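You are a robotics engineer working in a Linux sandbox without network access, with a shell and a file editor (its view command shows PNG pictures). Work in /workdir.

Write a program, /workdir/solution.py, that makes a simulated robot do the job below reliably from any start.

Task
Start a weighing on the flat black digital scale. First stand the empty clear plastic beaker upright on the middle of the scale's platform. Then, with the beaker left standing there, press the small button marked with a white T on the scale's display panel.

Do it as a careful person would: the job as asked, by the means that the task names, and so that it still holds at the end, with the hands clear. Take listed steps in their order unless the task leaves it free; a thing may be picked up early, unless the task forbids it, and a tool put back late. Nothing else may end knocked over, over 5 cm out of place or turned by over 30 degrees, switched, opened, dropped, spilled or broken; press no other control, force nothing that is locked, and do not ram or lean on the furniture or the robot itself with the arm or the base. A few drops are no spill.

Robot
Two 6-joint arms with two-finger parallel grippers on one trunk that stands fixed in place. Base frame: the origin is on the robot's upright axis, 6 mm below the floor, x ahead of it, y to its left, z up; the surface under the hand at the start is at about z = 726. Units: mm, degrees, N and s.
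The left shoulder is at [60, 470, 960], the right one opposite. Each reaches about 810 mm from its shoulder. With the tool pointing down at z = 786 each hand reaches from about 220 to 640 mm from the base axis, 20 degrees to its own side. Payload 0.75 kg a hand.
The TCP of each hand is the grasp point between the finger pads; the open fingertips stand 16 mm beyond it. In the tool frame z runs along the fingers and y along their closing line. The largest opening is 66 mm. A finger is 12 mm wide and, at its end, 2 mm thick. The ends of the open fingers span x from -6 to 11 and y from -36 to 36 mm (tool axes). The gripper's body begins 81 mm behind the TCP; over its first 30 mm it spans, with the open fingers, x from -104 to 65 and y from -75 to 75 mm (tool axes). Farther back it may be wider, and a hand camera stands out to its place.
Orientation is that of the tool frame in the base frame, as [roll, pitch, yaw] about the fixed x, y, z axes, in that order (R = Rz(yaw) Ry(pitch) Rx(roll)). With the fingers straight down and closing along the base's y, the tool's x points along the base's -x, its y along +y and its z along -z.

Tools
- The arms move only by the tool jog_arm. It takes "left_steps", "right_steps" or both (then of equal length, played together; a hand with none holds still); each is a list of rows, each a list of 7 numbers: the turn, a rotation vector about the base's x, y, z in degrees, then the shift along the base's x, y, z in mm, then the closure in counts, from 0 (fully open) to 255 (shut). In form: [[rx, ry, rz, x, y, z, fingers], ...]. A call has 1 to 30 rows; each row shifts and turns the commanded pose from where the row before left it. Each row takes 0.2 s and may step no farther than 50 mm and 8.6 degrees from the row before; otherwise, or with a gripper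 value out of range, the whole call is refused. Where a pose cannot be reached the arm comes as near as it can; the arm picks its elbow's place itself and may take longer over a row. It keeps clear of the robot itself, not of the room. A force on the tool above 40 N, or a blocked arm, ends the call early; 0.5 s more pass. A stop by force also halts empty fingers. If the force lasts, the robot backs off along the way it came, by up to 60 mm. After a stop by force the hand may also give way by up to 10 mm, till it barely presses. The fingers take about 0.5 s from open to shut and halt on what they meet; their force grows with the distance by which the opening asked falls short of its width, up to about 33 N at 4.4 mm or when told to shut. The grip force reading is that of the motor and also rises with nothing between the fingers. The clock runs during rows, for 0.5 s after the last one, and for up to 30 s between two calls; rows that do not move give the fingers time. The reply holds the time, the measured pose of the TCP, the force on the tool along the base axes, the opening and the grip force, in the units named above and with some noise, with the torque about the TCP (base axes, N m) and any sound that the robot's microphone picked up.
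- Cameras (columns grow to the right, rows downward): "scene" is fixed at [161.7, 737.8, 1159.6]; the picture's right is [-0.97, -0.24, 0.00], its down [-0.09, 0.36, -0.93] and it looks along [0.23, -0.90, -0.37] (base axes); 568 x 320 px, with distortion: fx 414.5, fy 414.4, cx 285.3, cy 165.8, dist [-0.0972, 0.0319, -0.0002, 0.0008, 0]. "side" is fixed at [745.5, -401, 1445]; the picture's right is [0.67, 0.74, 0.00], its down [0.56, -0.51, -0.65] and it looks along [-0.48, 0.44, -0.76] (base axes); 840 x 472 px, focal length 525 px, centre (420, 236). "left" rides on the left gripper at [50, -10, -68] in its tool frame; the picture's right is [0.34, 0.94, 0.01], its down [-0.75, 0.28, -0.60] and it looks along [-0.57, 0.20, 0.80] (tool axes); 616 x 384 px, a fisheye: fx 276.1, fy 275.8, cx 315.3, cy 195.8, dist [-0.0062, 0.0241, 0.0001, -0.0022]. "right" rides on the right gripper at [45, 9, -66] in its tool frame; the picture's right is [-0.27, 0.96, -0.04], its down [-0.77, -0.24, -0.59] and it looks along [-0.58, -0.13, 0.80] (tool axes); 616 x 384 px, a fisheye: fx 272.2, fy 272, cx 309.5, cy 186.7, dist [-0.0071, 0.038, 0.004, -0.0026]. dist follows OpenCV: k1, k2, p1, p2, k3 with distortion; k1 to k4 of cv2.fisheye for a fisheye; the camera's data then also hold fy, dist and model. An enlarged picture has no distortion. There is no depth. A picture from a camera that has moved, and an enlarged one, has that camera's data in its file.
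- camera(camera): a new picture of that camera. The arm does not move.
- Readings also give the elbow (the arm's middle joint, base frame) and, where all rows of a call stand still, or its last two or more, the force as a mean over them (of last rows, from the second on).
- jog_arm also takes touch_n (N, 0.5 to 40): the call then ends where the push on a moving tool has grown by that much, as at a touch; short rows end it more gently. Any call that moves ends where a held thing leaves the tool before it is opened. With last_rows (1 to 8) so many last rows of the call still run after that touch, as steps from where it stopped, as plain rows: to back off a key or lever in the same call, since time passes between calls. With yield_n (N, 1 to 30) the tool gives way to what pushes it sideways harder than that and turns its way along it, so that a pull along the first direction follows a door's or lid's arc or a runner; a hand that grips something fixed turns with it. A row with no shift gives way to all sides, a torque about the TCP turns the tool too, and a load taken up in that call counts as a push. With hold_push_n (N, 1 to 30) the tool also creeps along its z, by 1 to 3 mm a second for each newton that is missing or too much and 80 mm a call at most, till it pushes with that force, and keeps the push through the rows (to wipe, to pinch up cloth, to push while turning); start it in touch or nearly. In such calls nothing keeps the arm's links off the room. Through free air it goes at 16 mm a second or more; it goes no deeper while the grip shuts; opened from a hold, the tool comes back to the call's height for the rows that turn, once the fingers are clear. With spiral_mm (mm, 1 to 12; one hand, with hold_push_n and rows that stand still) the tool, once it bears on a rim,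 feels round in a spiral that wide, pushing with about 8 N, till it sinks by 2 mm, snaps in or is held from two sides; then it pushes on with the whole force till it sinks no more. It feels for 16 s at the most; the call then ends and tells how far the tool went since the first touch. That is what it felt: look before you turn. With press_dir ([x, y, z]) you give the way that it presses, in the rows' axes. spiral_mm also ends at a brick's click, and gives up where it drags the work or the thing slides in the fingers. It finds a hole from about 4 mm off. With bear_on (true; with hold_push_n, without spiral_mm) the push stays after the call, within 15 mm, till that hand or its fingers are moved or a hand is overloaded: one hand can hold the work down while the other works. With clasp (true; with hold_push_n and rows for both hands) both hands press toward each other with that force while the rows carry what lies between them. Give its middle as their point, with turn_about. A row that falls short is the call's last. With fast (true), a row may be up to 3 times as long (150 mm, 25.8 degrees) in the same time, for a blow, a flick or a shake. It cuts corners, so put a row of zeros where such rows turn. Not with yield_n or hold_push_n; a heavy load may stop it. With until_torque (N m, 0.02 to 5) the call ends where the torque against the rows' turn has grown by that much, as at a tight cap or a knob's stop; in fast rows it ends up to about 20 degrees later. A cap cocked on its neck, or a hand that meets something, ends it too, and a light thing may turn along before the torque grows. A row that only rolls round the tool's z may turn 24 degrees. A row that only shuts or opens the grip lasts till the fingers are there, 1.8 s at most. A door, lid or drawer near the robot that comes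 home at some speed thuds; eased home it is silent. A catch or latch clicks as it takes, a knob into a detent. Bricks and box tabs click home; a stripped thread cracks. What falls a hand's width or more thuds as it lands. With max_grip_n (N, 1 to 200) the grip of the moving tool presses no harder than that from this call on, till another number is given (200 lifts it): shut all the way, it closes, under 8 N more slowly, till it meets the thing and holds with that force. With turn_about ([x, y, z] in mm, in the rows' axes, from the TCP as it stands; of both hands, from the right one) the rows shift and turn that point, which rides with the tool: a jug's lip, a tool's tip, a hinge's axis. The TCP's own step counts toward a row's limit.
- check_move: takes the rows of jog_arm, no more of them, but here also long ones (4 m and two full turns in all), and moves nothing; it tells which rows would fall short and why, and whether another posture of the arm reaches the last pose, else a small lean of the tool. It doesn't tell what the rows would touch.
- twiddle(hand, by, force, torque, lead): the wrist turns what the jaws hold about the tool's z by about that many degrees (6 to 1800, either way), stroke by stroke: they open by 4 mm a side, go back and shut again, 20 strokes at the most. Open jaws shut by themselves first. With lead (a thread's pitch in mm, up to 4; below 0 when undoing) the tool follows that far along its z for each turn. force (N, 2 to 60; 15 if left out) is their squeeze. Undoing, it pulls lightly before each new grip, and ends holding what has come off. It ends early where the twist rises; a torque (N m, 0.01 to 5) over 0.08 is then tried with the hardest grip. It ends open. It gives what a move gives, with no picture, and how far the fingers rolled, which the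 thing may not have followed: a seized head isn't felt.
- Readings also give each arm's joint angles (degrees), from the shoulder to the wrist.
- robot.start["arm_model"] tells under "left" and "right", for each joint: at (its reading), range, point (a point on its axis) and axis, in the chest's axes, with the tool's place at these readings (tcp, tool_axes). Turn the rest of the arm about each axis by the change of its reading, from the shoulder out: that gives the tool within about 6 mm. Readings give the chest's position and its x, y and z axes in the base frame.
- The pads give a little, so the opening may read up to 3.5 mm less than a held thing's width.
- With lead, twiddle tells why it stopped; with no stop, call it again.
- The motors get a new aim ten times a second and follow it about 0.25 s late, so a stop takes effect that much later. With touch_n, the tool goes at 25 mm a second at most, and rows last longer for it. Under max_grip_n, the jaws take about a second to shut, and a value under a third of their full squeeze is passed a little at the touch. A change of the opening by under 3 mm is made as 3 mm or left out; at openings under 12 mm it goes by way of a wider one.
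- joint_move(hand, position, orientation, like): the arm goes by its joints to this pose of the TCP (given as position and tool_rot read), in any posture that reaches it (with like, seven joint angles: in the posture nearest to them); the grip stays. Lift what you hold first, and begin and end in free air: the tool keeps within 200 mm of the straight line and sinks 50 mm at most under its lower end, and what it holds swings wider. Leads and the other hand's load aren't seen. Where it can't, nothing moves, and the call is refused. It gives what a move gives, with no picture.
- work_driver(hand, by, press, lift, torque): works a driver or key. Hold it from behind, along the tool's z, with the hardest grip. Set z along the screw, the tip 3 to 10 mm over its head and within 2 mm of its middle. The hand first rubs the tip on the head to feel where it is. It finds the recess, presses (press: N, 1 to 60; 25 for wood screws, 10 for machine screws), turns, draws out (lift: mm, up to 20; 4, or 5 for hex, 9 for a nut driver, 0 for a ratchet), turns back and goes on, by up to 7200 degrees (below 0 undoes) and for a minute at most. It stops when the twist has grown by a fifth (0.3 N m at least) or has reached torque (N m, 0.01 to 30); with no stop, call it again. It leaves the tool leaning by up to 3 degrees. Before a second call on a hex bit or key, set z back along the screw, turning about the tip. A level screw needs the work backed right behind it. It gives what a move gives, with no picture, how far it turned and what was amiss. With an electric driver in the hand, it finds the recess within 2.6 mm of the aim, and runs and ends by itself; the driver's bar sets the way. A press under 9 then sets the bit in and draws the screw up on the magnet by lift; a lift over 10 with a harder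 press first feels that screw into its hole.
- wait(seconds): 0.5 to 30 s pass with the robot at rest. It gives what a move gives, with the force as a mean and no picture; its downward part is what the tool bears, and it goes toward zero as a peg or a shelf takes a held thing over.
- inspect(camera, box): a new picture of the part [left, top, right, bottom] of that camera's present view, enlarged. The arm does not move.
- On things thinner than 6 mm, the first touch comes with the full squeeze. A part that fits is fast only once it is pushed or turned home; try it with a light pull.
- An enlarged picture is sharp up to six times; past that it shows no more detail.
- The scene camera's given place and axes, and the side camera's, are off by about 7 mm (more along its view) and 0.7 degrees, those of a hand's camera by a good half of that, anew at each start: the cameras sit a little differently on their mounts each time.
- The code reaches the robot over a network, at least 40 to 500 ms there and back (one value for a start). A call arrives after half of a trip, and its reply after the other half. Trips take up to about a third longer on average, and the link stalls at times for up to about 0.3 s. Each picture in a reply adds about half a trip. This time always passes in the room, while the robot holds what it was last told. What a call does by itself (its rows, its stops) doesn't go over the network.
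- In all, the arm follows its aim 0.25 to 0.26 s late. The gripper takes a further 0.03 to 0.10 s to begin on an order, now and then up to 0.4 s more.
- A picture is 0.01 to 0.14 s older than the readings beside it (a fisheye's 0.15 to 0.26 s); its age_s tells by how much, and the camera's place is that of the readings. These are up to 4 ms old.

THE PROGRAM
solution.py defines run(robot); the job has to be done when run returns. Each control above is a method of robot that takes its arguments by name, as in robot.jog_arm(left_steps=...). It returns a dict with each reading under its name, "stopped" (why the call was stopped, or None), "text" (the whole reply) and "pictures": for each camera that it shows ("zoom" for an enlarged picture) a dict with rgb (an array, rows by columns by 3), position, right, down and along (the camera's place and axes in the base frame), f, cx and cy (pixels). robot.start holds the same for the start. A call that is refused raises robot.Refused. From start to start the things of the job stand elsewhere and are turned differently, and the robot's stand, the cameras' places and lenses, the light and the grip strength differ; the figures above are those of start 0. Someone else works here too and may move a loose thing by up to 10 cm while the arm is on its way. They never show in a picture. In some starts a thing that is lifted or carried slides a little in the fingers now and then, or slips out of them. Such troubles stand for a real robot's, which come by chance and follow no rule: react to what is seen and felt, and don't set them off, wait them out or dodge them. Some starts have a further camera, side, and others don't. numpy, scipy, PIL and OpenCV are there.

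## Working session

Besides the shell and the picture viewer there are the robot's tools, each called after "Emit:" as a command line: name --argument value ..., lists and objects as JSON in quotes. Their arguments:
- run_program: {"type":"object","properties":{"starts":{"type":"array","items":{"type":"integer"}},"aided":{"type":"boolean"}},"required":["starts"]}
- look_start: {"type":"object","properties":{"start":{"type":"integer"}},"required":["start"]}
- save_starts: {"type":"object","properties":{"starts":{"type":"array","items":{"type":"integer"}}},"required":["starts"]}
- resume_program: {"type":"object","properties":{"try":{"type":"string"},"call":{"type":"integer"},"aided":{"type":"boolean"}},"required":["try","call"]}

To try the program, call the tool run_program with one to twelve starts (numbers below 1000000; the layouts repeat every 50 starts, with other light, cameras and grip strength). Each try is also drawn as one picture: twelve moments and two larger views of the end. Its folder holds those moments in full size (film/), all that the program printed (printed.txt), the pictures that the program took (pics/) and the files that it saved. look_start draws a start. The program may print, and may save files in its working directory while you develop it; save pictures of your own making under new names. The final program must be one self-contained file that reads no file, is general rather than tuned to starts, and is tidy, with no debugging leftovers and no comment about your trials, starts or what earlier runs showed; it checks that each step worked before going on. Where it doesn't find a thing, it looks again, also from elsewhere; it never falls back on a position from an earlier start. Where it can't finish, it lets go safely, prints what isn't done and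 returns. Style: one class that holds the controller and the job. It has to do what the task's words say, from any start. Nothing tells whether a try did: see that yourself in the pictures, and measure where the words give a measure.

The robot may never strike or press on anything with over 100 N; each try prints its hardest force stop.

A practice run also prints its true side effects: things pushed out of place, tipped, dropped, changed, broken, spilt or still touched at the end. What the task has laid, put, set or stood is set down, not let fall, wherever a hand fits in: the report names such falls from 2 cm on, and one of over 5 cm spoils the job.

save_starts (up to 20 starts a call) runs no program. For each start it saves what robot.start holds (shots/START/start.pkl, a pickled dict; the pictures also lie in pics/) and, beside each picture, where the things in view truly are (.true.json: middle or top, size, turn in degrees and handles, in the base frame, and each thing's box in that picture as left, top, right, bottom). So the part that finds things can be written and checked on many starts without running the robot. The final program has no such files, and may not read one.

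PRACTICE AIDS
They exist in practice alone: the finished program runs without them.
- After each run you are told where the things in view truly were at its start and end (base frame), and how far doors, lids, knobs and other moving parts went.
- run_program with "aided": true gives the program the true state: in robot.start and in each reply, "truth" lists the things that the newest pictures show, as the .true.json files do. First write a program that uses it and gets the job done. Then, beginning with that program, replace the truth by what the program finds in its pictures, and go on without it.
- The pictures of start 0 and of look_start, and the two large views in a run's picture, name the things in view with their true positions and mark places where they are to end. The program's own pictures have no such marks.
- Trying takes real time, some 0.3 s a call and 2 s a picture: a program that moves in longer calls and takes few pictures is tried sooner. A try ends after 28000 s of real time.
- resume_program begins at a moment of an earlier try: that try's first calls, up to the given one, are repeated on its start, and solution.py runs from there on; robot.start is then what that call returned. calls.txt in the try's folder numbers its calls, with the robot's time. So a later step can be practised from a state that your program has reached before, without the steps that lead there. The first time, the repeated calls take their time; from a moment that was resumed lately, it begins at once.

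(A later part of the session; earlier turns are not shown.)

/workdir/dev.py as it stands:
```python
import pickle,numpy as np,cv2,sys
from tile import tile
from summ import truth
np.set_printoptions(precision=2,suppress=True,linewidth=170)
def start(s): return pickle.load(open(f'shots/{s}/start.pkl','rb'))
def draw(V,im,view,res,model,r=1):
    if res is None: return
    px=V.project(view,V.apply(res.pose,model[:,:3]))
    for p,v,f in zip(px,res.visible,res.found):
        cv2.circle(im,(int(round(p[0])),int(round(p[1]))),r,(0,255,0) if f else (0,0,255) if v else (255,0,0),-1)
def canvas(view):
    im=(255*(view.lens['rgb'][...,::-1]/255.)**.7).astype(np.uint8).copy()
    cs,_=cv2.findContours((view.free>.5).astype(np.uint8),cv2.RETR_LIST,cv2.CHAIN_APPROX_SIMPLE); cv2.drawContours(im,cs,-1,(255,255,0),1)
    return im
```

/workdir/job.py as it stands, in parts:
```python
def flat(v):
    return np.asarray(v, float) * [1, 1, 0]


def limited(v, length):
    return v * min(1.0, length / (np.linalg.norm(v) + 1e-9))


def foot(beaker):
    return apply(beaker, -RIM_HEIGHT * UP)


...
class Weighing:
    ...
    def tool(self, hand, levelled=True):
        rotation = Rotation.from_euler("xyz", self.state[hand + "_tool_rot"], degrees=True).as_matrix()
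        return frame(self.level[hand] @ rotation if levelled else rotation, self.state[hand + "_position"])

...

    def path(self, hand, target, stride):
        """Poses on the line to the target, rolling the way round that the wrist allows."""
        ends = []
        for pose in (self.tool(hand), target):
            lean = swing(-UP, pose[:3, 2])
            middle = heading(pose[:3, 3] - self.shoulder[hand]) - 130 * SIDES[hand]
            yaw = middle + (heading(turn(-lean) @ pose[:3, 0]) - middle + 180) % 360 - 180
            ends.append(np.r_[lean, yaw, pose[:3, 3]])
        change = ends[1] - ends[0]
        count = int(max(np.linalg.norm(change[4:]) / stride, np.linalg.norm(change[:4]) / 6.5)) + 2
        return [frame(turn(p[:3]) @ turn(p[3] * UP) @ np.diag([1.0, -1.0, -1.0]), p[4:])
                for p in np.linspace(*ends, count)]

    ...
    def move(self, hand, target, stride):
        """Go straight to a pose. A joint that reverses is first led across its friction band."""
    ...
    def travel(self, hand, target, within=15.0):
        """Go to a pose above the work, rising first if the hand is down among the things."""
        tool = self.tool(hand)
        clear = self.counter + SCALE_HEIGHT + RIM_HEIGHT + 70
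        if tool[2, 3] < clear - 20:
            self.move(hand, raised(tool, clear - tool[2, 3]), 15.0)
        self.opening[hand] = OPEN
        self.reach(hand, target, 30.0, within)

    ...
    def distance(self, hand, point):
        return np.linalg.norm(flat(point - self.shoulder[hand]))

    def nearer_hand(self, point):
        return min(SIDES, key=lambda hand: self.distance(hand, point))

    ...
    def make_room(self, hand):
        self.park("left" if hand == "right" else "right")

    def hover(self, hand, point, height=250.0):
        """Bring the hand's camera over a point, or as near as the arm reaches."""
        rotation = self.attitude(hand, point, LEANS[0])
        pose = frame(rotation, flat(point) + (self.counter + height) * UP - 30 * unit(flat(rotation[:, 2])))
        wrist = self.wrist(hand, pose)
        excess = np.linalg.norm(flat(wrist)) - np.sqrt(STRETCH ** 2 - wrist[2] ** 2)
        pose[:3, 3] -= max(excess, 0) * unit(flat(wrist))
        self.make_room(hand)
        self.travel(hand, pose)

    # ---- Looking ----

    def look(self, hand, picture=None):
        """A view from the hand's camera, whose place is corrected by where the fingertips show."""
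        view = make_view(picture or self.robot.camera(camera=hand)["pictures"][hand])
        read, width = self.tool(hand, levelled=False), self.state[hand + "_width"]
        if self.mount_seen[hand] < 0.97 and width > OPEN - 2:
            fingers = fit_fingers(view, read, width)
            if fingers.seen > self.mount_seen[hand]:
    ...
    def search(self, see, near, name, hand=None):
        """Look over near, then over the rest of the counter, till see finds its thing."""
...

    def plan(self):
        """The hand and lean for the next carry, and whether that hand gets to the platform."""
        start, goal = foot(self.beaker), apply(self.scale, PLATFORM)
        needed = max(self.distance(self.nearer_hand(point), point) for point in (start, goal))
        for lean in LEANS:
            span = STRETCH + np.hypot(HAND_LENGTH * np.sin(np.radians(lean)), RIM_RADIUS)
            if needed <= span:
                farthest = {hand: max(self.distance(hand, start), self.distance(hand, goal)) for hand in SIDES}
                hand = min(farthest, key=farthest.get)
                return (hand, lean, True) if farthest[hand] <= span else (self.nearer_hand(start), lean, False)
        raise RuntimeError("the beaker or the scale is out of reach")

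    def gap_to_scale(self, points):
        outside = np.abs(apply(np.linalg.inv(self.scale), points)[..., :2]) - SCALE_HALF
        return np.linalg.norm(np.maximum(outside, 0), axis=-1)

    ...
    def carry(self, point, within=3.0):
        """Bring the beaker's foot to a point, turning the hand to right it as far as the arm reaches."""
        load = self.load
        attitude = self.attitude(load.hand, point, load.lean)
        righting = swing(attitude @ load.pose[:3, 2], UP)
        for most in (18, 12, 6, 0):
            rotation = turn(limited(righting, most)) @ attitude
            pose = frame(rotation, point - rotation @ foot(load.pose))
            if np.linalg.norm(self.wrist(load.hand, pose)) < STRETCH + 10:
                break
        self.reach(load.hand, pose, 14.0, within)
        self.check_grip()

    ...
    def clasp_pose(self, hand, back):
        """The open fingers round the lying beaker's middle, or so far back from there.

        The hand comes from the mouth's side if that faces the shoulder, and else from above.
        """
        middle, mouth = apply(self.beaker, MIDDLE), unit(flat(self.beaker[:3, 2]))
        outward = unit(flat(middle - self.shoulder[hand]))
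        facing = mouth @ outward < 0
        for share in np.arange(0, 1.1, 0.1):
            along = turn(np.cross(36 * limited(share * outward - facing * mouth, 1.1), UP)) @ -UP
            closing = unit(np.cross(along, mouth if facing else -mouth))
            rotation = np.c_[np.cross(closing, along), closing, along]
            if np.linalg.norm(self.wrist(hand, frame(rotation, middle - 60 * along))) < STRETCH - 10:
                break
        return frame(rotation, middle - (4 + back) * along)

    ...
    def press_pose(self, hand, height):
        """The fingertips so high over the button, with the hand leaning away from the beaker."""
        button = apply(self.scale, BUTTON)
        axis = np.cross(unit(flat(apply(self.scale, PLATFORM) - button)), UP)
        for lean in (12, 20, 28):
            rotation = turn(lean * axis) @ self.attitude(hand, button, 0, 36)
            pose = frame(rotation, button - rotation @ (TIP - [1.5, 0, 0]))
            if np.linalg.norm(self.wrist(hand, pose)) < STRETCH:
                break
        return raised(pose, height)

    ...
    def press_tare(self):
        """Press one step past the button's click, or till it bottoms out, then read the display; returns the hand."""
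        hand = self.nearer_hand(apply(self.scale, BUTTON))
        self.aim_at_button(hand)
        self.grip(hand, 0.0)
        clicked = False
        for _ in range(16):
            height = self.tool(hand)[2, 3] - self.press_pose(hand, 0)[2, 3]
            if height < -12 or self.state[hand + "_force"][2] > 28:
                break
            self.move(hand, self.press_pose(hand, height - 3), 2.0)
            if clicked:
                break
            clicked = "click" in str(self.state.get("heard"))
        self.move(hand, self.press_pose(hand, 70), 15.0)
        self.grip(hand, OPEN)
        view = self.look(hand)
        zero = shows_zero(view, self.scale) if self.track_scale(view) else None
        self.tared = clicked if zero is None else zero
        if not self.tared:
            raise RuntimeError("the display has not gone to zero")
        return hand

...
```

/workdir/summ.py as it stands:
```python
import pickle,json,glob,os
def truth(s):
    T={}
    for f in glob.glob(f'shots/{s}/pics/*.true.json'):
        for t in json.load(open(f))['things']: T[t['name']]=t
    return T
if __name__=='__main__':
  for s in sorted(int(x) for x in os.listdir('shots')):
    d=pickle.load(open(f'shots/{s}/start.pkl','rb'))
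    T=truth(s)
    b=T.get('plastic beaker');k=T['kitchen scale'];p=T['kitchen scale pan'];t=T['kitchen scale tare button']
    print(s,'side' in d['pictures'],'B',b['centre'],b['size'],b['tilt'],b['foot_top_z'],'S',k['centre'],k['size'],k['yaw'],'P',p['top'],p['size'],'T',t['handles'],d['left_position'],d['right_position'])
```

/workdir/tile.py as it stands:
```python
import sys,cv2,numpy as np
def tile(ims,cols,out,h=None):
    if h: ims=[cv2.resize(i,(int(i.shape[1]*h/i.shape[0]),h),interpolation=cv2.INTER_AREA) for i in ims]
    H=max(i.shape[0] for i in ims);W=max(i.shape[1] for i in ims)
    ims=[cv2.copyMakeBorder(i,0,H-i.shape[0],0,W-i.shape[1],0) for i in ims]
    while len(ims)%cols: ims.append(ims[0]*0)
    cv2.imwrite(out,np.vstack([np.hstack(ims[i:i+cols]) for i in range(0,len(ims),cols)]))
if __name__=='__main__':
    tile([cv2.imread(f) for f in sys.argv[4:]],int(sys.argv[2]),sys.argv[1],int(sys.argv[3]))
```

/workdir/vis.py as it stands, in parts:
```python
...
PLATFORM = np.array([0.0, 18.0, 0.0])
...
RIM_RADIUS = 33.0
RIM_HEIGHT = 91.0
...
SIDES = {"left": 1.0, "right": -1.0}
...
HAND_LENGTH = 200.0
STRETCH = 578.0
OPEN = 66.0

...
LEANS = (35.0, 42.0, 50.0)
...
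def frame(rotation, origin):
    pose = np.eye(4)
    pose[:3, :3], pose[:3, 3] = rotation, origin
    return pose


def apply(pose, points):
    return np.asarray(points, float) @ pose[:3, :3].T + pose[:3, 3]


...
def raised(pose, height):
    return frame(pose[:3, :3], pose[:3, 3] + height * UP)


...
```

Emit:
run_program --starts '[50,32,28]' --aided true

```text
start 50: the program ran to its end; ended at 123 s after 85 calls; force stops 4, the hardest at 40 N; side effects: none; picture: runs/014_start50/film.png
truly, at the start (base frame, mm): plastic beaker middle [471.0, 189.0, 772.0], turned -151.0 degrees; kitchen scale pan top [502.0, -124.0, 744.0], turned -95.0 degrees; kitchen scale tare button middle [394.0, -170.0, 745.0], slid to -0.0 (shut 0.0, open 2.0); kitchen scale middle [484.0, -122.0, 735.0], turned -95.0 degrees; sponge middle [474.0, -496.0, 741.0]
truly, at the end (base frame, mm): plastic beaker middle [503.0, -123.0, 790.0], turned -160.0 degrees; kitchen scale pan top [502.0, -124.0, 744.0], turned -95.0 degrees; kitchen scale tare button middle [394.0, -170.0, 745.0], slid to -0.0 (shut 0.0, open 2.0); sponge middle [474.0, -496.0, 741.0]; kitchen scale middle [484.0, -122.0, 735.0], turned -95.0 degrees; plaster pack middle [643.0, 264.0, 732.0], turned -122.0 degrees; tablet strip middle [652.0, 257.0, 740.0], turned -122.0 degrees; antiseptic bottle middle [708.0, 391.0, 742.0], turned -6.0 degrees; digital thermometer middle [454.0, -675.0, 731.0], turned -97.0 degrees; bottle cap middle [713.0, 433.0, 742.0], turned -6.0 degrees; tablet strip middle [690.0, 510.0, 729.0], turned -3.0 degrees; first-aid box lid middle [671.0, -575.0, 731.0], turned -74.0 degrees; short tablet strip middle [735.0, 445.0, 745.0], turned 83.0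 degrees; cut tablet strip middle [743.0, 416.0, 732.0], turned -96.0 degrees
truly, parts that move: kitchen scale tare button slides from 0 (shut) to 2 (open) mm: -0 at the start, -0 to 2 on the way, -0 at the end; thermometer button slides from 0 (shut) to 1 (open) mm: -0 at the start, -0 to -0 on the way, -0 at the end
Setback: stopped in row 6 (left hand): the held thing left the tool; the commanded pose is now the measured one
Setback: the beaker is not between the fingers
Setback: the beaker is not between the fingers
Setback: stopped in row 5 (right hand): the force on the tool passed its limit at 40 N (the readings are from after the stop); the commanded pose is now the measured one
Setback: stopped in row 3 (right hand): the force on the tool passed its limit at 40 N (the readings are from after the stop); the commanded pose is now the measured one
Setback: stopped in row 3 (right hand): the force on the tool passed its limit at 40 N (the readings are from after the stop); the commanded pose is now the measured one
Setback: stopped in row 3 (right hand): the force on the tool passed its limit at 40 N (the readings are from after the stop); the commanded pose is now the measured one
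Done: the beaker stands on the scale and the scale is tared.

start 32: the program ran to its end; ended at 93 s after 57 calls; force stops 0; side effects: none; picture: runs/014_start32/film.png
truly, at the start (base frame, mm): plastic beaker middle [475.0, -25.0, 774.0], turned 84.0 degrees; kitchen scale pan top [524.0, -158.0, 746.0], turned -79.0 degrees; kitchen scale tare button middle [433.0, -232.0, 747.0], slid to -0.0 (shut 0.0, open 2.0); kitchen scale middle [507.0, -162.0, 737.0], turned -79.0 degrees; sponge middle [480.0, -548.0, 742.0]; plaster pack middle [655.0, 244.0, 734.0], turned -73.0 degrees; tablet strip middle [666.0, 247.0, 742.0], turned -72.0 degrees
truly, at the end (base frame, mm): plastic beaker middle [527.0, -158.0, 792.0], turned 61.0 degrees; kitchen scale pan top [524.0, -158.0, 746.0], turned -79.0 degrees; kitchen scale tare button middle [433.0, -232.0, 747.0], slid to -0.0 (shut 0.0, open 2.0); sponge middle [480.0, -548.0, 742.0]; kitchen scale middle [507.0, -162.0, 737.0], turned -79.0 degrees; tablet strip middle [666.0, 247.0, 742.0], turned -72.0 degrees; plaster pack middle [655.0, 244.0, 734.0], turned -73.0 degrees; tablet strip middle [668.0, 498.0, 731.0], turned 1.0 degrees; short tablet strip middle [717.0, 437.0, 747.0], turned 87.0 degrees; digital thermometer middle [518.0, -700.0, 733.0], turned -93.0 degrees
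truly, parts that move: kitchen scale tare button slides from 0 (shut) to 2 (open) mm: -0 at the start, -0 to 2 on the way, -0 at the end
Setback: the beaker has been moved
Done: the beaker stands on the scale and the scale is tared.

start 28: the program ran to its end; ended at 119 s after 81 calls; force stops 0; side effects: none; picture: runs/014_start28/film.png
truly, at the start (base frame, mm): plastic beaker middle [472.0, 174.0, 759.0], turned -99.0 degrees; kitchen scale pan top [527.0, -98.0, 731.0], turned -81.0 degrees; kitchen scale tare button middle [433.0, -169.0, 732.0], slid to -0.0 (shut 0.0, open 2.0); kitchen scale middle [510.0, -101.0, 722.0], turned -81.0 degrees; plaster pack middle [614.0, 271.0, 719.0], turned -33.0 degrees; tablet strip middle [620.0, 279.0, 727.0], turned -33.0 degrees; sponge middle [509.0, -445.0, 728.0]; tube cap middle [730.0, 269.0, 724.0], turned 6.0 degrees; ointment tube middle [726.0, 308.0, 719.0], turned 6.0 degrees
truly, at the end (base frame, mm): plastic beaker middle [526.0, -106.0, 777.0], turned -141.0 degrees; kitchen scale pan top [527.0, -98.0, 731.0], turned -81.0 degrees; kitchen scale tare button middle [433.0, -169.0, 732.0], slid to -0.0 (shut 0.0, open 2.0); sponge middle [509.0, -445.0, 728.0]; tablet strip middle [620.0, 279.0, 727.0], turned -33.0 degrees; plaster pack middle [614.0, 271.0, 719.0], turned -33.0 degrees; kitchen scale middle [510.0, -101.0, 722.0], turned -81.0 degrees; digital thermometer middle [541.0, -646.0, 718.0], turned -90.0 degrees; thermometer button middle [594.0, -647.0, 723.0], slid to -0.0 (shut 0.0, open 1.0)
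truly, parts that move: kitchen scale tare button slides from 0 (shut) to 2 (open) mm: -0 at the start, -0 to 1.3 on the way, -0 at the end; thermometer button slides from 0 (shut) to 1 (open) mm: -0 at the start, -0 to -0 on the way, -0 at the end
Setback: the beaker has been moved
Done: the beaker stands on the scale and the scale is tared.
```

```bash
cd /workdir && sed 's/ P \[.*//; s/the commanded pose is now the measured one//; s/(the readings are from after the stop)//; s/  */ /g' runs/014_start50/log.txt | cut -c1-210 | sed -n 18,150p
```

```text
 . l [441.8 171.4 810.1] [ 0. -0.2 -0. -0.6 -0.3 0.7] F [-9.5, 6.5, 6.9] [ 57.5 14.1 102.6] | B [471, 189, 772] 0 726
 look 6 left 0.97
26.3 grip foot [472.1 184.8 725.2] tilt [-0.2 -0.3] inhand [ 6.4 -31.8 -2.3] w 6.6 21.5 | B [470, 190, 774] 2 726
26.3 take foot [472.1 184.8 725.2] tilt [-0.2 -0.3] inhand [ 6.4 -31.8 -2.3] w 6.6 21.5 | B [470, 190, 774] 2 726
26.3 pick_up foot [472.1 184.8 725.2] tilt [-0.2 -0.3] inhand [ 6.4 -31.8 -2.3] w 6.6 21.5 | B [470, 190, 774] 2 726
 . l [443.6 170.5 840.9] [ 0.2 0.5 -0.2 0.2 -0.2 -5. ] F [-2.5, -0.1, -9.8] [ 41.7 18.1 119. ] | B [471, 188, 805] 2 758
 . l [445.1 170.1 848.1] [-0.2 -0.1 0.1 1.7 -0.6 2.2] F [14.2, -8.1, -7.1] [ 41.1 18.2 119.7] | B [472, 187, 812] 2 764
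28.4 carry foot [473.9 184. 763. ] tilt [-0.2 -0.1] inhand [ 6.4 -31.8 -2.3] w 6.6 21.6 | B [472, 187, 812] 2 764
 look 7 left 0.97
28.4 see_load foot [473.7 183.7 764.1] tilt [-1.1 -2.8] inhand [ 4.3 -28.6 -5.1] w 6.6 21.6 | B [473, 187, 812] 2 764
31.2 carry RAISED stopped in row 6 (left hand): the held thing left the tool; | B [422, 118, 772] 0 726
31.2 lower RAISED the beaker is not between the fingers | B [422, 118, 772] 0 726
32.6 grip | B [422, 118, 772] 0 726
 . l [397. 109.6 915.3] [ 0.5 0.2 -0. 1.4 -0.8 -5.8] F [-1.5, 0.5, -11.0] [ 23.3 31.7 139.6] | B [422, 118, 772] 0 726
34.8 release | B [422, 118, 772] 0 726
34.8 plan ('right', 35.0, True) | B [422, 118, 772] 0 726
 . l [ 396. 376.7 1012.3] [-0.3 -0.1 -1.2 6. -3.3 12.2] F [-0.2, -0.8, -9.1] [ 6.3 64.4 151.7] | B [422, 118, 772] 0 726
 . r [ 475.6 -149.6 965.1] [-1.2 1. 0.5 0.7 -1. -5.7] F [-15.2, -9.2, -1.1] [ 26.9 44.5 134.8] | B [422, 118, 772] 0 726
 look 8 right 1.00
39.9 search | B [422, 118, 772] 0 726
39.9 overview goal [ 508.1 -121.6 745.7] lev [[-1.1, 0.5], [-2.4, -1.6]] | B [422, 118, 772] 0 726
39.9 handover_spot [342. 16. 727.7] | B [422, 118, 772] 0 726
39.9 plan ('right', 35.0, True) | B [422, 118, 772] 0 726
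 . r [398.6 126.4 950.3] [ -1.5 1.3 0.3 6.7 2. -11.8] F [-17.7, -26.7, -4.8] [ 18. 67.4 153.3] | B [422, 118, 772] 0 726
 look 9 right 1.00
46.9 pick_up RAISED stopped in row 5 (right hand): the force on the tool passed its limit at 40 N ; | B [422, 118, 772] 0 726
46.9 plan ('right', 35.0, True) | B [422, 118, 772] 0 726
48.1 search RAISED stopped in row 3 (right hand): the force on the tool passed its limit at 40 N ; | B [422, 118, 772] 0 726
48.1 overview RAISED stopped in row 3 (right hand): the force on the tool passed its limit at 40 N ; | B [422, 118, 772] 0 726
48.1 plan ('right', 35.0, True) | B [422, 118, 772] 0 726
49.2 search RAISED stopped in row 3 (right hand): the force on the tool passed its limit at 40 N ; | B [422, 118, 772] 0 726
49.2 overview RAISED stopped in row 3 (right hand): the force on the tool passed its limit at 40 N ; | B [422, 118, 772] 0 726
49.2 plan ('right', 35.0, True) | B [422, 118, 772] 0 726
 . r [400.6 111.1 912.4] [ 0.5 -0.5 0.1 1.5 2.4 5.7] F [-14.4, -21.1, -5.4] [ 18.4 63.3 152.1] | B [422, 118, 772] 0 726
51.4 search RAISED stopped in row 3 (right hand): the force on the tool passed its limit at 40 N ; | B [422, 118, 772] 0 726
51.4 overview RAISED stopped in row 3 (right hand): the force on the tool passed its limit at 40 N ; | B [422, 118, 772] 0 726
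51.4 plan ('right', 35.0, True) | B [422, 118, 772] 0 726
 . r [ 478.4 -140.6 973.4] [ 0.1 -0.4 0.3 2.6 5.1 -4.3] F [18.0, 11.3, -0.1] [ 28. 43.7 134.7] | B [422, 118, 772] 0 726
 look 10 right 1.00
55.1 search | B [422, 118, 772] 0 726
55.1 overview goal [ 508. -125.6 746.9] lev [[-1.1, 0.5], [-1.8, -1.7]] | B [422, 118, 772] 0 726
55.1 handover_spot [342. 12. 728.9] | B [422, 118, 772] 0 726
55.1 plan ('right', 35.0, True) | B [422, 118, 772] 0 726
 . r [392. 122.4 928.2] [-0.6 0.4 0.2 1.6 -0.6 -1.3] F [-19.2, -29.0, -4.6] [ 19. 57.4 150.3] | B [422, 118, 772] 0 726
 look 11 right 1.00
 . r [390.5 121. 851.3] [-0.1 0.2 -0. 0.4 1.1 -5.2] F [5.0, 6.5, 4.8] [ 23.1 44. 144.1] | B [422, 118, 772] 0 726
 . r [388.8 118.7 846.6] [-0.7 0.4 0.3 -1.3 -1.2 -9.9] F [12.9, 18.4, -5.2] [ 23.2 44. 143.6] | B [422, 118, 772] 0 726
 . r [388.9 117.5 847.8] [-0.8 0.5 -0.1 -1.2 -2.4 -8.7] F [6.0, 8.2, -7.7] [ 22.9 43.9 144.2] | B [422, 118, 772] 0 726
 . r [390. 121.5 857.5] [ 0.2 0.1 0.2 -0.1 1.6 1. ] F [-0.2, 0.2, -8.3] [ 23.3 44.1 143.7] | B [422, 118, 772] 0 726
 look 12 right 1.00
 . r [393.9 119.3 825.3] [ 0.8 -0.5 -0.1 1.6 0.4 8.7] F [3.9, 5.9, 4.5] [ 24.7 39.1 141.4] | B [422, 118, 772] 0 726
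 . r [391.6 117.3 812.6] [-0.3 0.2 -0. -0.7 -1.6 -4. ] F [-16.9, -25.5, 3.0] [ 24.5 39.5 141.5] | B [422, 118, 772] 0 726
 . r [391.9 120. 817.9] [-0. 0.1 0. -0.4 1.1 1.3] F [-11.3, -16.3, -2.0] [ 24.3 39.9 141.9] | B [422, 118, 772] 0 726
 look 13 right 1.00
71.7 grip foot [424.7 118. 731.9] tilt [ 0.3 -0.2] inhand [ 4. 31.9 -2.1] w 5.1 21.7 | B [421, 122, 773] 1 726
71.7 take foot [424.7 118. 731.9] tilt [ 0.3 -0.2] inhand [ 4. 31.9 -2.1] w 5.1 21.7 | B [421, 122, 773] 1 726
71.7 pick_up foot [424.7 118. 731.9] tilt [ 0.3 -0.2] inhand [ 4. 31.9 -2.1] w 5.1 21.7 | B [421, 122, 773] 1 726
 . r [393. 122.9 848.5] [-0.7 0.5 0. 0.1 1.5 -7.3] F [-1.1, -3.8, -9.2] [ 21.5 45.6 145.8] | B [421, 124, 801] 2 754
 . r [395. 124.8 862. ] [ 0.3 -0.2 0.1 2.1 3.4 6.2] F [20.5, 29.6, -5.0] [ 21.7 45.7 145.4] | B [424, 126, 815] 2 768
 . r [393.3 120.8 856.4] [ 0.3 -0.2 0.2 0.4 -0.6 0.6] F [20.3, 29.4, -4.5] [ 22.5 43.9 144.3] | B [422, 122, 809] 2 762
74.5 carry foot [425.4 117.9 769.5] tilt [ 0.3 -0.2] inhand [ 4. 31.9 -2.1] w 4.8 22.2 | B [422, 122, 809] 2 762
 look 14 right 1.00
74.5 see_load foot [421.3 122.6 767.3] tilt [1.9 1.5] inhand [ 4. 30.2 0.8] w 4.8 22.2 | B [422, 122, 809] 2 762
 . r [433.9 6.5 861.4] [ 0.6 -0.4 -0.1 -0.5 0.6 5. ] F [16.5, 17.6, -5.7] [ 26. 31.7 137.6] | B [466, 14, 810] 10 757
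 . r [434.3 4.4 860.2] [ 0.2 -0.4 0.2 -0.1 -1.5 3.8] F [-10.3, -9.5, -0.7] [ 25.7 31.9 137.6] | B [466, 12, 809] 10 756
78.3 carry foot [464.6 -1.2 772. ] tilt [ 0.2 -0.4] inhand [ 4. 30.2 0.8] w 3.6 21.9 | B [466, 12, 809] 10 756
 look 15 right 1.00
78.3 see_load foot [470.9 17.9 767.3] tilt [ 9.9 -2.6] inhand [ 4.3 31.2 8.5] w 3.6 21.9 | B [466, 12, 809] 10 756
 . r [473.5 -99. 870.5] [ 0.4 -0.8 -0.5 1.3 0.4 6.4] F [16.1, 14.0, -5.8] [ 12.8 39.3 149.5] | B [504, -106, 819] 1 772
 . r [472.1 -99.6 870.2] [ 0.3 -0.4 -0.1 -0.1 -0.2 6.1] F [-7.8, -5.3, 1.2] [ 13.5 39.8 148.6] | B [502, -107, 818] 1 771
 . r [472.6 -99.1 866.9] [ 0.4 -0.3 -0. 0.4 0.3 2.8] F [-13.8, -9.3, 1.4] [ 13.7 39.4 148.4] | B [503, -106, 815] 1 768
82.8 carry foot [ 504.4 -106.9 771.6] tilt [ 0.4 -0.3] inhand [ 4.3 31.2 8.5] w 3.6 22.2 | B [503, -106, 815] 1 768
 look 16 right 1.00
82.8 see_load foot [ 504.6 -106.7 771.3] tilt [ 0.8 -0.5] inhand [ 3.9 31.4 8.6] w 3.6 22.2 | B [503, -106, 815] 1 768
 . r [ 477.5 -115.1 861.7] [-0.2 0.2 -0. 0.5 0.6 -2.9] F [17.1, 13.5, -5.8] [ 13. 39.8 148.9] | B [507, -124, 809] 2 762
84.5 carry foot [ 508.1 -125.3 765.9] tilt [-0.2 0.2] inhand [ 3.9 31.4 8.6] w 3.6 21.9 | B [507, -124, 809] 2 762
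 look 17 right 1.00
84.5 see_load foot [ 507.4 -124.9 766. ] tilt [-0. 0.6] inhand [ 4. 31.4 8.6] w 3.6 21.9 | B [507, -124, 809] 2 762
84.5 track_scale True goal [ 502.9 -125.6 745.4] lev [[-1.1, 0.5], [-1.7, -1.4]] foot [ 507.4 -124.9 766. ] tilt [-0. 0.6] inhand [ 4. 31.4 8.6] w 3.6 21.9 | B [507, -124, 809] 2 762
 . r [ 470.9 -116.4 848.3] [ 0.2 0.2 -0.2 -1. -0.4 0.5] F [6.7, 4.2, 3.9] [ 13.7 36.4 148. ] | B [500, -125, 796] 2 749
86.3 carry foot [ 501.6 -125.8 752.8] tilt [0.2 0.2] inhand [ 4. 31.4 8.6] w 3.6 21.9 | B [500, -125, 796] 2 749
 . r [ 471.3 -116.3 848.3] [ 0. -0.1 -0. -0.3 -0. 2.5] F [-6.9, -5.6, 2.6] [ 13.7 36.1 148. ] | B [501, -124, 796] 2 749
 . r [ 472.9 -114.7 849.2] [ 0.5 -0.6 0.1 1.3 1.6 3.4] F [2.0, 1.5, 6.1] [ 14.1 35.4 147.5] | B [503, -122, 797] 1 751
 . r [ 470. -117. 843.] [-0.2 0.2 0.1 -2. -1.1 -3.7] F [3.4, 2.9, 6.6] [ 14.4 34.7 147. ] | B [499, -125, 791] 1 744
 . r [ 471.5 -116.3 841.9] [ 0.3 -0.3 0.1 0.8 0.6 1.4] F [-7.4, -3.8, 5.9] [ 14.9 34.1 146.3] | B [502, -123, 791] 0 744
 . r [ 472.7 -115.6 841.6] [ 0.4 -0.2 0. 1.5 1.2 2.2] F [7.7, 6.6, 12.2] [ 15.6 33.5 145.7] | B [503, -123, 790] 0 744
92.5 grip | B [503, -123, 790] 0 744
 . r [ 472.9 -116.9 902.1] [-0.5 0.4 0.1 2.2 1.3 -3.3] F [-1.5, -1.0, -9.5] [ 12.2 44.5 149.7] | B [503, -123, 790] 0 744
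94.7 release | B [503, -123, 790] 0 744
94.7 set_down | B [503, -123, 790] 0 744
 . r [ 477.7 -145.4 986.1] [ 0.6 -0.7 -0.1 7.1 4. 7.2] F [17.0, 10.8, -0.5] [ 27.5 44.3 135.2] | B [503, -123, 790] 0 744
 look 18 right 1.00
95.9 search | B [503, -123, 790] 0 744
95.9 overview goal [ 506.9 -123.9 748.7] lev [[-1.1, 0.5], [-2.3, -1.7]] | B [503, -123, 790] 0 744
95.9 see_beaker True [ 506.5 -123.7 797.7] 229 1.00 | B [503, -123, 790] 0 744
95.9 beaker_stands True [ 0.8 -1. 4. ] | B [503, -123, 790] 0 744
 . r [ 390.3 -169.8 892.1] [ 0.2 0.9 -1. -2.6 -0.9 5.5] F [2.6, 1.0, 4.2] [ -1.6 51.1 146.8] | B [503, -123, 790] 0 744
 look 19 right 1.00
99.8 track_scale True goal [ 504.7 -130.1 743.7] lev [[-1.1, 0.5], [-2.3, -1.7]] | B [503, -123, 790] 0 744
 . r [ 388. -177.1 804.9] [-0.8 0.6 -0.1 -2.6 -2.2 -1.5] F [1.4, 2.5, 7.0] [ -3.2 36.9 147.5] | B [503, -123, 790] 0 744
 . r [ 390.6 -174.4 805. ] [ 0.2 -0.1 0. -0. 0.5 -1.4] F [3.2, 4.5, -3.2] [ -2.7 35.6 146.9] | B [503, -123, 790] 0 744
 look 20 right 1.00
103.1 track_scale True goal [ 507.1 -130. 745.5] lev [[-1.1, 0.5], [-2.3, -1.7]] | B [503, -123, 790] 0 744
 . r [ 392.4 -173.8 773. ] [-0. -0.1 0. -0.1 -0.4 -1.4] F [-8.9, -9.0, 5.1] [ -3.7 31.2 148. ] | B [503, -123, 790] 0 744
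 look 21 right 1.00
104.6 track_scale True goal [ 506.9 -130.2 744.3] lev [[-1.1, 0.5], [-2.3, -1.7]] | B [503, -123, 790] 0 744
104.6 aim_at_button | B [503, -123, 790] 0 744
106.4 grip | B [503, -123, 790] 0 744
 . r [ 393.1 -173.1 769.7] [ 0.2 -0.2 -0.1 0.9 0.3 -0.1] F [-9.6, -6.6, 5.7] [ -3.6 30.6 148. ] | B [503, -123, 790] 0 744
 . r [ 392.7 -172.9 766.2] [ 0.2 -0.1 -0.2 0.5 0.5 -0.5] F [-8.7, -9.2, 5.8] [ -3.6 30.2 148.1] | B [503, -123, 790] 0 744
 . r [ 392.6 -172.8 763.1] [-0.1 -0.4 0.3 0.4 0.6 -0.1] F [-9.0, -9.5, 6.0] [ -4.4 29.9 148.5] | B [503, -123, 790] 0 744
 . r [ 392.8 -172.2 761.6] [ 0.6 -0. -0.2 0.6 1.2 1.5] F [-9.8, -6.6, 7.6] [ -3.1 29.4 147.7] click | B [503, -123, 790] 0 744
 . r [ 392.7 -172.2 760.9] [ 0.2 -0.3 0. 0.5 1.2 2.3] F [-6.7, -7.1, 8.9] [ -3.9 29.4 148.4] | B [503, -123, 790] 0 744
 . r [ 393.8 -173.3 822.6] [-0.5 0.6 -0.2 1.6 0.1 -8.7] F [-2.8, -1.9, -9.3] [ -2.8 40.2 146.9] | B [503, -123, 790] 0 744
114.4 grip | B [503, -123, 790] 0 744
 look 22 right 1.00
114.4 track_scale True goal [ 506.8 -129.3 745.5] lev [[-1.1, 0.5], [-2.3, -1.7]] | B [503, -123, 790] 0 744
114.4 press_tare | B [503, -123, 790] 0 744
 . r [ 399.5 -168.4 912.3] [ 0.6 -0.7 -0.1 5.4 4.7 2.6] F [-1.5, -1.3, -9.7] [ -2.4 54.4 146.3] | B [503, -123, 790] 0 744
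 . r [ 480. -146.9 983.8] [ 0.3 -1.4 -0.3 5.7 6.1 3.1] F [-15.5, -9.0, -1.8] [ 27.7 43.1 135.3] | B [503, -123, 790] 0 744
 look 23 right 1.00
118.1 search | B [503, -123, 790] 0 744
118.1 overview goal [ 508.1 -122.8 746.6] lev [[-1.1, 0.5], [-2.5, -1.8]] | B [503, -123, 790] 0 744
118.1 see_beaker True [ 508.2 -122.2 795.4] 222 1.00 | B [503, -123, 790] 0 744
118.1 beaker_stands True [ 0.6 -1. 3.8] | B [503, -123, 790] 0 744
 . r [ 397.1 -376. 1010.5] [ 0.8 -2.6 -0.7 7.1 4. 10.4] F [15.8, 4.3, 2.0] [ 10.9 62.8 150.2] | B [503, -123, 790] 0 744
```

```bash
cd /workdir && sed 's/ | B .*//; s/  */ /g' runs/014_start28/log.txt | cut -c1-210 | tail -36
```

```text
 look 21 right 0.86
92.4 search 
92.4 overview goal [529.1 -99.3 728.7] lev [[-0.5, 2.0], [2.8, -2.4]]
92.4 see_beaker True [ 527.1 -107.4 778. ] 219 1.00
92.4 beaker_stands True [ 8.1 -4.5 4.2]
 . r [ 429.3 -178.9 869.7] [-0.3 -0.2 -0.8 -4.2 -1.8 3.2] F [3.0, 0.7, 4.0] [ -1.4 53.3 145.9] 
 look 22 right 1.00
96.4 track_scale True goal [ 532.5 -104.6 727.9] lev [[-0.5, 2.0], [2.8, -2.4]]
 . r [ 430. -181.5 784.4] [-0.6 0.7 0.1 -5.6 -0.8 -6.4] F [3.7, 3.7, 5.8] [ -1.2 42. 145.1] 
 . r [ 432.9 -183.9 784.5] [-0.4 0.8 0.2 -2.7 -3.2 -6.3] F [-5.3, -2.7, -7.5] [ -0.8 42. 144.1] 
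 . r [ 435.6 -181.7 788.6] [-0.4 0.2 0.1 -0. -1. -2.2] F [-2.0, -2.6, -9.3] [ -1.3 42.3 144.7] 
 look 23 right 1.00
100.2 track_scale True goal [ 530.1 -101.1 728.8] lev [[-0.5, 2.0], [2.8, -2.4]]
 . r [ 434.3 -177.1 761.8] [ 0.4 -0.1 -0.2 1. 0.1 2.6] F [4.0, 2.6, 4.7] [ -1. 37.9 144.9] 
 . r [ 432.8 -177.4 757.9] [-0.1 0. 0.2 -0.5 -0.2 -1.3] F [-11.5, -10.0, 3.4] [ -1.3 37.9 144.9] 
 look 24 right 1.00
102.3 track_scale True goal [ 528. -101.3 727. ] lev [[-0.5, 2.0], [2.8, -2.4]]
102.3 aim_at_button 
104.0 grip 
 . r [ 430.8 -176.4 753.3] [ 0.1 -0.1 0.1 -0.7 1.4 -1.6] F [4.4, 2.8, 4.8] [ -1.4 36.8 145.2] 
 . r [ 430.6 -176.9 749. ] [ 0.1 -0.1 0.1 -0.9 0.9 -1.3] F [-7.6, -4.8, 5.5] [ -1.3 36.2 145.1] 
 . r [ 431.8 -176.4 747.1] [ 0.2 -0.3 0. 0.3 1.4 1.1] F [-12.5, -8.4, 7.2] [ -1.3 35.7 145.2] click
 . r [ 432.7 -176.2 746.6] [ 0.5 -0.5 -0.1 1.2 1.6 2.5] F [-7.7, -4.3, 8.7] [ -1.3 35.4 145.2] 
 . r [ 433.1 -177.6 810.2] [-0. 0.5 -0.4 1.6 0.2 -5.1] F [-2.6, -2.3, -7.7] [ -0.7 45.5 144.7] 
111.3 grip 
 look 25 right 1.00
111.3 track_scale True goal [ 530.4 -102.6 727.9] lev [[-0.5, 2.0], [2.8, -2.4]]
111.3 press_tare 
 . r [ 439. -172.8 890.8] [ 0. -0.2 -0. 6. 4.6 1.1] F [-2.3, -1.4, -9.6] [ -0.7 58.3 144.6] 
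 . r [ 504.2 -128.6 964.8] [ 0.5 -0.3 -0. 6.1 3.2 4.1] F [-15.5, -9.7, -2.2] [ 20.6 48.6 141.6] 
 look 26 right 1.00
114.8 search 
114.8 overview goal [534.3 -94.1 727.1] lev [[-0.5, 2.0], [1.9, -2.5]]
114.8 see_beaker True [ 531.9 -101.9 776.3] 235 1.00
114.8 beaker_stands True [ 8.3 -4.8 4.2]
 . r [ 396.9 -377.9 1004.8] [ 1.4 0.2 -0.3 6.8 2.4 4.8] F [14.0, 3.6, 2.6] [ 7. 66.5 152.7] 
```

```bash
cd /workdir && grep -h -o "plan ('[a-z]*', [0-9.]*, [A-Za-z]*)" runs/*/log.txt runs/*/printed.txt | sort | uniq -c; grep -l "plan ('[a-z]*', [45][02]" runs/*/log.txt runs/*/printed.txt; head -c 1500 e4.py; ls; python - <<'E'
from dev import *
import json,glob
a=start(1)['arm_model']['left']
for p,r in zip(a['point'],a['range']): print(p,r)
P=np.array(a['point']); print(np.linalg.norm(P[3]-P[1]),np.linalg.norm(P[5]-P[3]),np.linalg.norm(np.array(a['tcp'])-P[5]))
E
```

```text
     48 plan ('left', 35.0, False)
     22 plan ('left', 35.0, True)
    105 plan ('right', 35.0, True)


def run(robot):
    import pickle
    j=Dev(robot)
    try:
        hand,p=knock(j)
        j.tag='lying'
        for h,q,z in ((hand,p,250),(hand,p+[-60,50,0],250),(hand,p,140),('right' if hand=='left' else 'left',p,250)):
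            j.attempt(lambda: j.hover(h,q,z)); j.look(h); print(j.tr())
    finally: pickle.dump(j.log,open('log.pkl','wb'))
camlib.py
ctl.py
dev.py
e1.py
e2.py
e3.py
e4.py
e5.py
e6.py
e7.py
job.py
job_v1.py
job_v2.py
job_v3.py
knock.py
ly.py
ly_in.py
m1.py
m10.py
m11.py
m2.py
m3.py
m3b.py
m4.py
m5.py
m6.py
m7.py
m8.py
m9.py
mont.py
pics
rl.py
runs
shots
solution.py
st.py
start0
summ.py
t1.py
t2.py
t3.py
t4.py
t5.py
t6.py
t7.py
t8.py
t9.py
tile.py
vis.py
vis_v2.py
vis_v3.py
wrap.py
[60.0, 470.0, -48.1] [-175.0, 175.0]
[60.0, 470.0, 0.0] [-104.0, 70.0]
[60.0, 470.0, 0.0] [0.0, 0.0]
[191.9, 271.8, 192.0] [2.0, 178.0]
[300.5, 108.7, 232.1] [-175.0, 175.0]
[354.7, 27.1, 252.2] [-105.0, 126.0]
[353.6, 28.4, 147.5] [-175.0, 175.0]
305.85102582793473 300.0099498350013 199.72566184644376
```

```bash
cd /workdir && cat > t10.py <<'E'
import glob,re,numpy as np
seen={}
for f in sorted(glob.glob('runs/0*/log.txt')+glob.glob('runs/0*/printed.txt')):
    n=int(re.search(r'start(\d+)',f)[1]); run=int(f[5:8])
    if run in(11,12,13): continue
    t=open(f).read()
    m=re.findall(r'\| B \[(.*?)\] (\d+) (\d+) P \[(.*?)\]',t)
    if not m: continue
    B=np.array(eval(m[0][0])); P=np.array(eval(m[0][3]))
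    pk=re.search(r'pick_up +foot.*\| B \[(.*?)\]',t); B2=np.array(eval(pk[1])) if pk else B
    F=[np.linalg.norm(eval(x)) for x in re.findall(r'F (\[.*?\])',t)]
    seen[n]=(B,B2,P,max(F) if F else 0,re.findall(r"plan \('(\w)\w*', ([\d.]*), (\w)",t)[-1:])
d=lambda p,s:np.hypot(p[0]-60,p[1]-470*s)
for n,(B,B2,P,F,pl) in sorted(seen.items()):
    print(n,B[:2],B2[:2] if np.linalg.norm(B-B2)>15 else '',P[:2],'L %d %d R %d %d'%(d(B2,1),d(P,1),d(B2,-1),d(P,-1)),'F%.0f'%F)
E
python t10.py
```

```text
0 [471 189]  [ 502 -124] L 496 740 R 780 561 F31
1 [408  63]  [ 467 -161] L 535 750 R 635 511 F25
2 [445 125]  [ 490 -150] L 513 754 R 710 536 F26
3 [468 249]  [525 -49] L 462 696 R 829 627 F34
4 [461 260]  [542   0] L 453 673 R 832 673 F36
5 [394 112]  [ 459 -115] L 490 708 R 668 534 F27
6 [436 178]  [492 -59] L 476 682 R 750 596 F34
7 [383  80]  [ 469 -107] L 507 707 R 636 546 F19
8 [379  36]  [ 448 -133] L 538 717 R 597 513 F19
9 [469 125]  [ 492 -118] L 533 729 R 723 557 F31
10 [403  24]  [ 483 -108] L 564 716 R 599 556 F20
11 [460  78] [537  71] [524 -85] L 621 723 R 721 602 F29
12 [467 185]  [528 -50] L 497 699 R 768 628 F26
13 [416 105]  [471 -65] L 508 674 R 676 577 F30
14 [446 227]  [489 -71] L 456 690 R 795 585 F33
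15 [478 172]  [539 -30] L 513 692 R 766 650 F37
16 [438  41] [484  86] [ 480 -130] L 572 732 R 699 540 F30
17 [403 153] [341 143] [494 -63] L 431 687 R 674 594 F32
18 [414 122]  [ 436 -128] L 496 706 R 691 508 F28
19 [430 196]  [491 -68] L 459 689 R 761 589 F35
20 [448  70] [500 126] [ 494 -104] L 558 719 R 740 567 F32
21 [391 111]  [ 464 -105] L 488 702 R 669 544 F32
22 [415  88]  [447 -65] L 521 660 R 659 560 F27
23 [465  92]  [520 -84] L 554 720 R 691 600 F29
24 [479 134]  [ 511 -125] L 537 746 R 734 567 F31
25 [467  72]  [ 493 -161] L 568 765 R 677 531 F30
26 [446 -18] [415  52] [ 454 -174] L 548 754 R 631 492 F22
27 [433 188]  [ 496 -105] L 463 721 R 755 568 F33
28 [472 174] [397 124] [527 -98] L 482 735 R 682 597 F31
29 [443 195] [510 174] [ 485 -110] L 538 719 R 785 556 F33
30 [453 236]  [551 -54] L 454 718 R 805 643 F28
31 [500 242]  [547 -47] L 497 710 R 837 645 F26
32 [475 -25] [410   1] [ 524 -158] L 585 780 R 586 559 F18
33 [447 145]  [498 -98] L 503 717 R 727 574 F28
34 [404  55]  [469 -91] L 538 694 R 629 557 F23
35 [439 185]  [475 -80] L 472 689 R 757 569 F29
36 [392 146]  [461 -24] L 464 636 R 697 599 F29
37 [381  52]  [467 -90] L 527 692 R 611 556 F20
50 [471 189]  [ 502 -124] L 496 740 R 776 561 F36
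```

```bash
cd /workdir && grep -h " click" runs/0*/log.txt runs/00[89]*/printed.txt | grep -o "F \[[^]]*\]" | awk -F, '{gsub("]","",$3); printf "%s", $3}'; echo; python - <<'E'
def sub(s,a,b):
    assert s.count(a)==1,(s.count(a),a); return s.replace(a,b)
def between(s,a,b,new):
    i=s.index(a); j=s.index(b,i); return s[:i]+new+s[j:]
v=open('vis.py').read()
v=sub(v,'STRETCH = 578.0\n','STRETCH = 560.0  # from shoulder to wrist; farther out, joint friction reads as a large force\nOVERSTRETCH = 25.0\n')
open('vis.py','w').write(v)
s=open('job.py').read()
s=sub(s,'''    def path(self''','''    def eased(self, hand, pose):
        """The pose, drawn back toward the shoulder if it lies beyond the arm's easy stretch."""
        wrist = self.wrist(hand, pose)
        spread = np.sqrt(STRETCH ** 2 - wrist[2] ** 2)
        return frame(pose[:3, :3], pose[:3, 3] - flat(wrist) + limited(flat(wrist), spread))

    def path(self''')
s=sub(s,'self.move(hand, raised(tool, clear - tool[2, 3]), 15.0)','self.move(hand, self.eased(hand, raised(tool, clear - tool[2, 3])), 15.0)')
s=between(s,'''        wrist = self.wrist(hand, pose)
        excess''','    # ---- Looking','''        self.make_room(hand)
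        self.travel(hand, self.eased(hand, pose))

''')
s=between(s,'    def plan(self):','    def gap_to_scale','''    def span(self, lean):
        """How far from a shoulder the beaker may stand, for a hand that comes down on it with that lean."""
        sine, cosine = np.sin(np.radians(lean)), np.cos(np.radians(lean))
        rise = self.counter + RIM_HEIGHT + 100 + HAND_LENGTH * cosine - self.chest[2, 3]
        return np.sqrt(STRETCH ** 2 - rise ** 2) + np.hypot(HAND_LENGTH * sine, RIM_RADIUS)

    def plan(self):
        """The hand and lean for the next carry, and whether that hand gets to the platform."""
        start, goal = foot(self.beaker), apply(self.scale, PLATFORM)
        if max(self.distance(self.nearer_hand(p), p) for p in (start, goal)) > self.span(LEANS[-1]) + OVERSTRETCH:
            raise RuntimeError("the beaker or the scale is out of reach")
        needed, hand = min((max(self.distance(hand, start), self.distance(hand, goal)), hand) for hand in SIDES)
        direct = needed <= self.span(LEANS[1]) or hand == self.nearer_hand(goal) and self.distance(
            hand, start) <= max(self.distance(hand, goal), self.distance(self.nearer_hand(start), start))
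        if not direct:
            hand = self.nearer_hand(start)
            needed = self.distance(hand, start)
        return hand, next((lean for lean in LEANS if needed <= self.span(lean)), LEANS[-1]), direct

''')
s=sub(s,'< STRETCH + 10:','< STRETCH + OVERSTRETCH / 2:')
s=sub(s,'< STRETCH - 10:','< STRETCH:')
s=sub(s,'for _ in range(16):','for _ in range(24):')
s=sub(s,'self.press_pose(hand, height - 3), 2.0)','self.press_pose(hand, height - (7 if clicked else 3)), 3.0)')
open('job.py','w').write(s)
E
```

```text
 5.7 6.0 8.1 6.8 8.0 9.1 10.7 8.3 8.3 7.8 7.5 8.0 5.9 9.5 8.6 7.8 8.0 8.2 12.3 8.1 7.7 4.9 10.8 8.2 7.3 6.3 7.3 7.3 7.1 8.5 6.8 8.7 7.2 8.6 10.7 7.2 7.6 7.6
```

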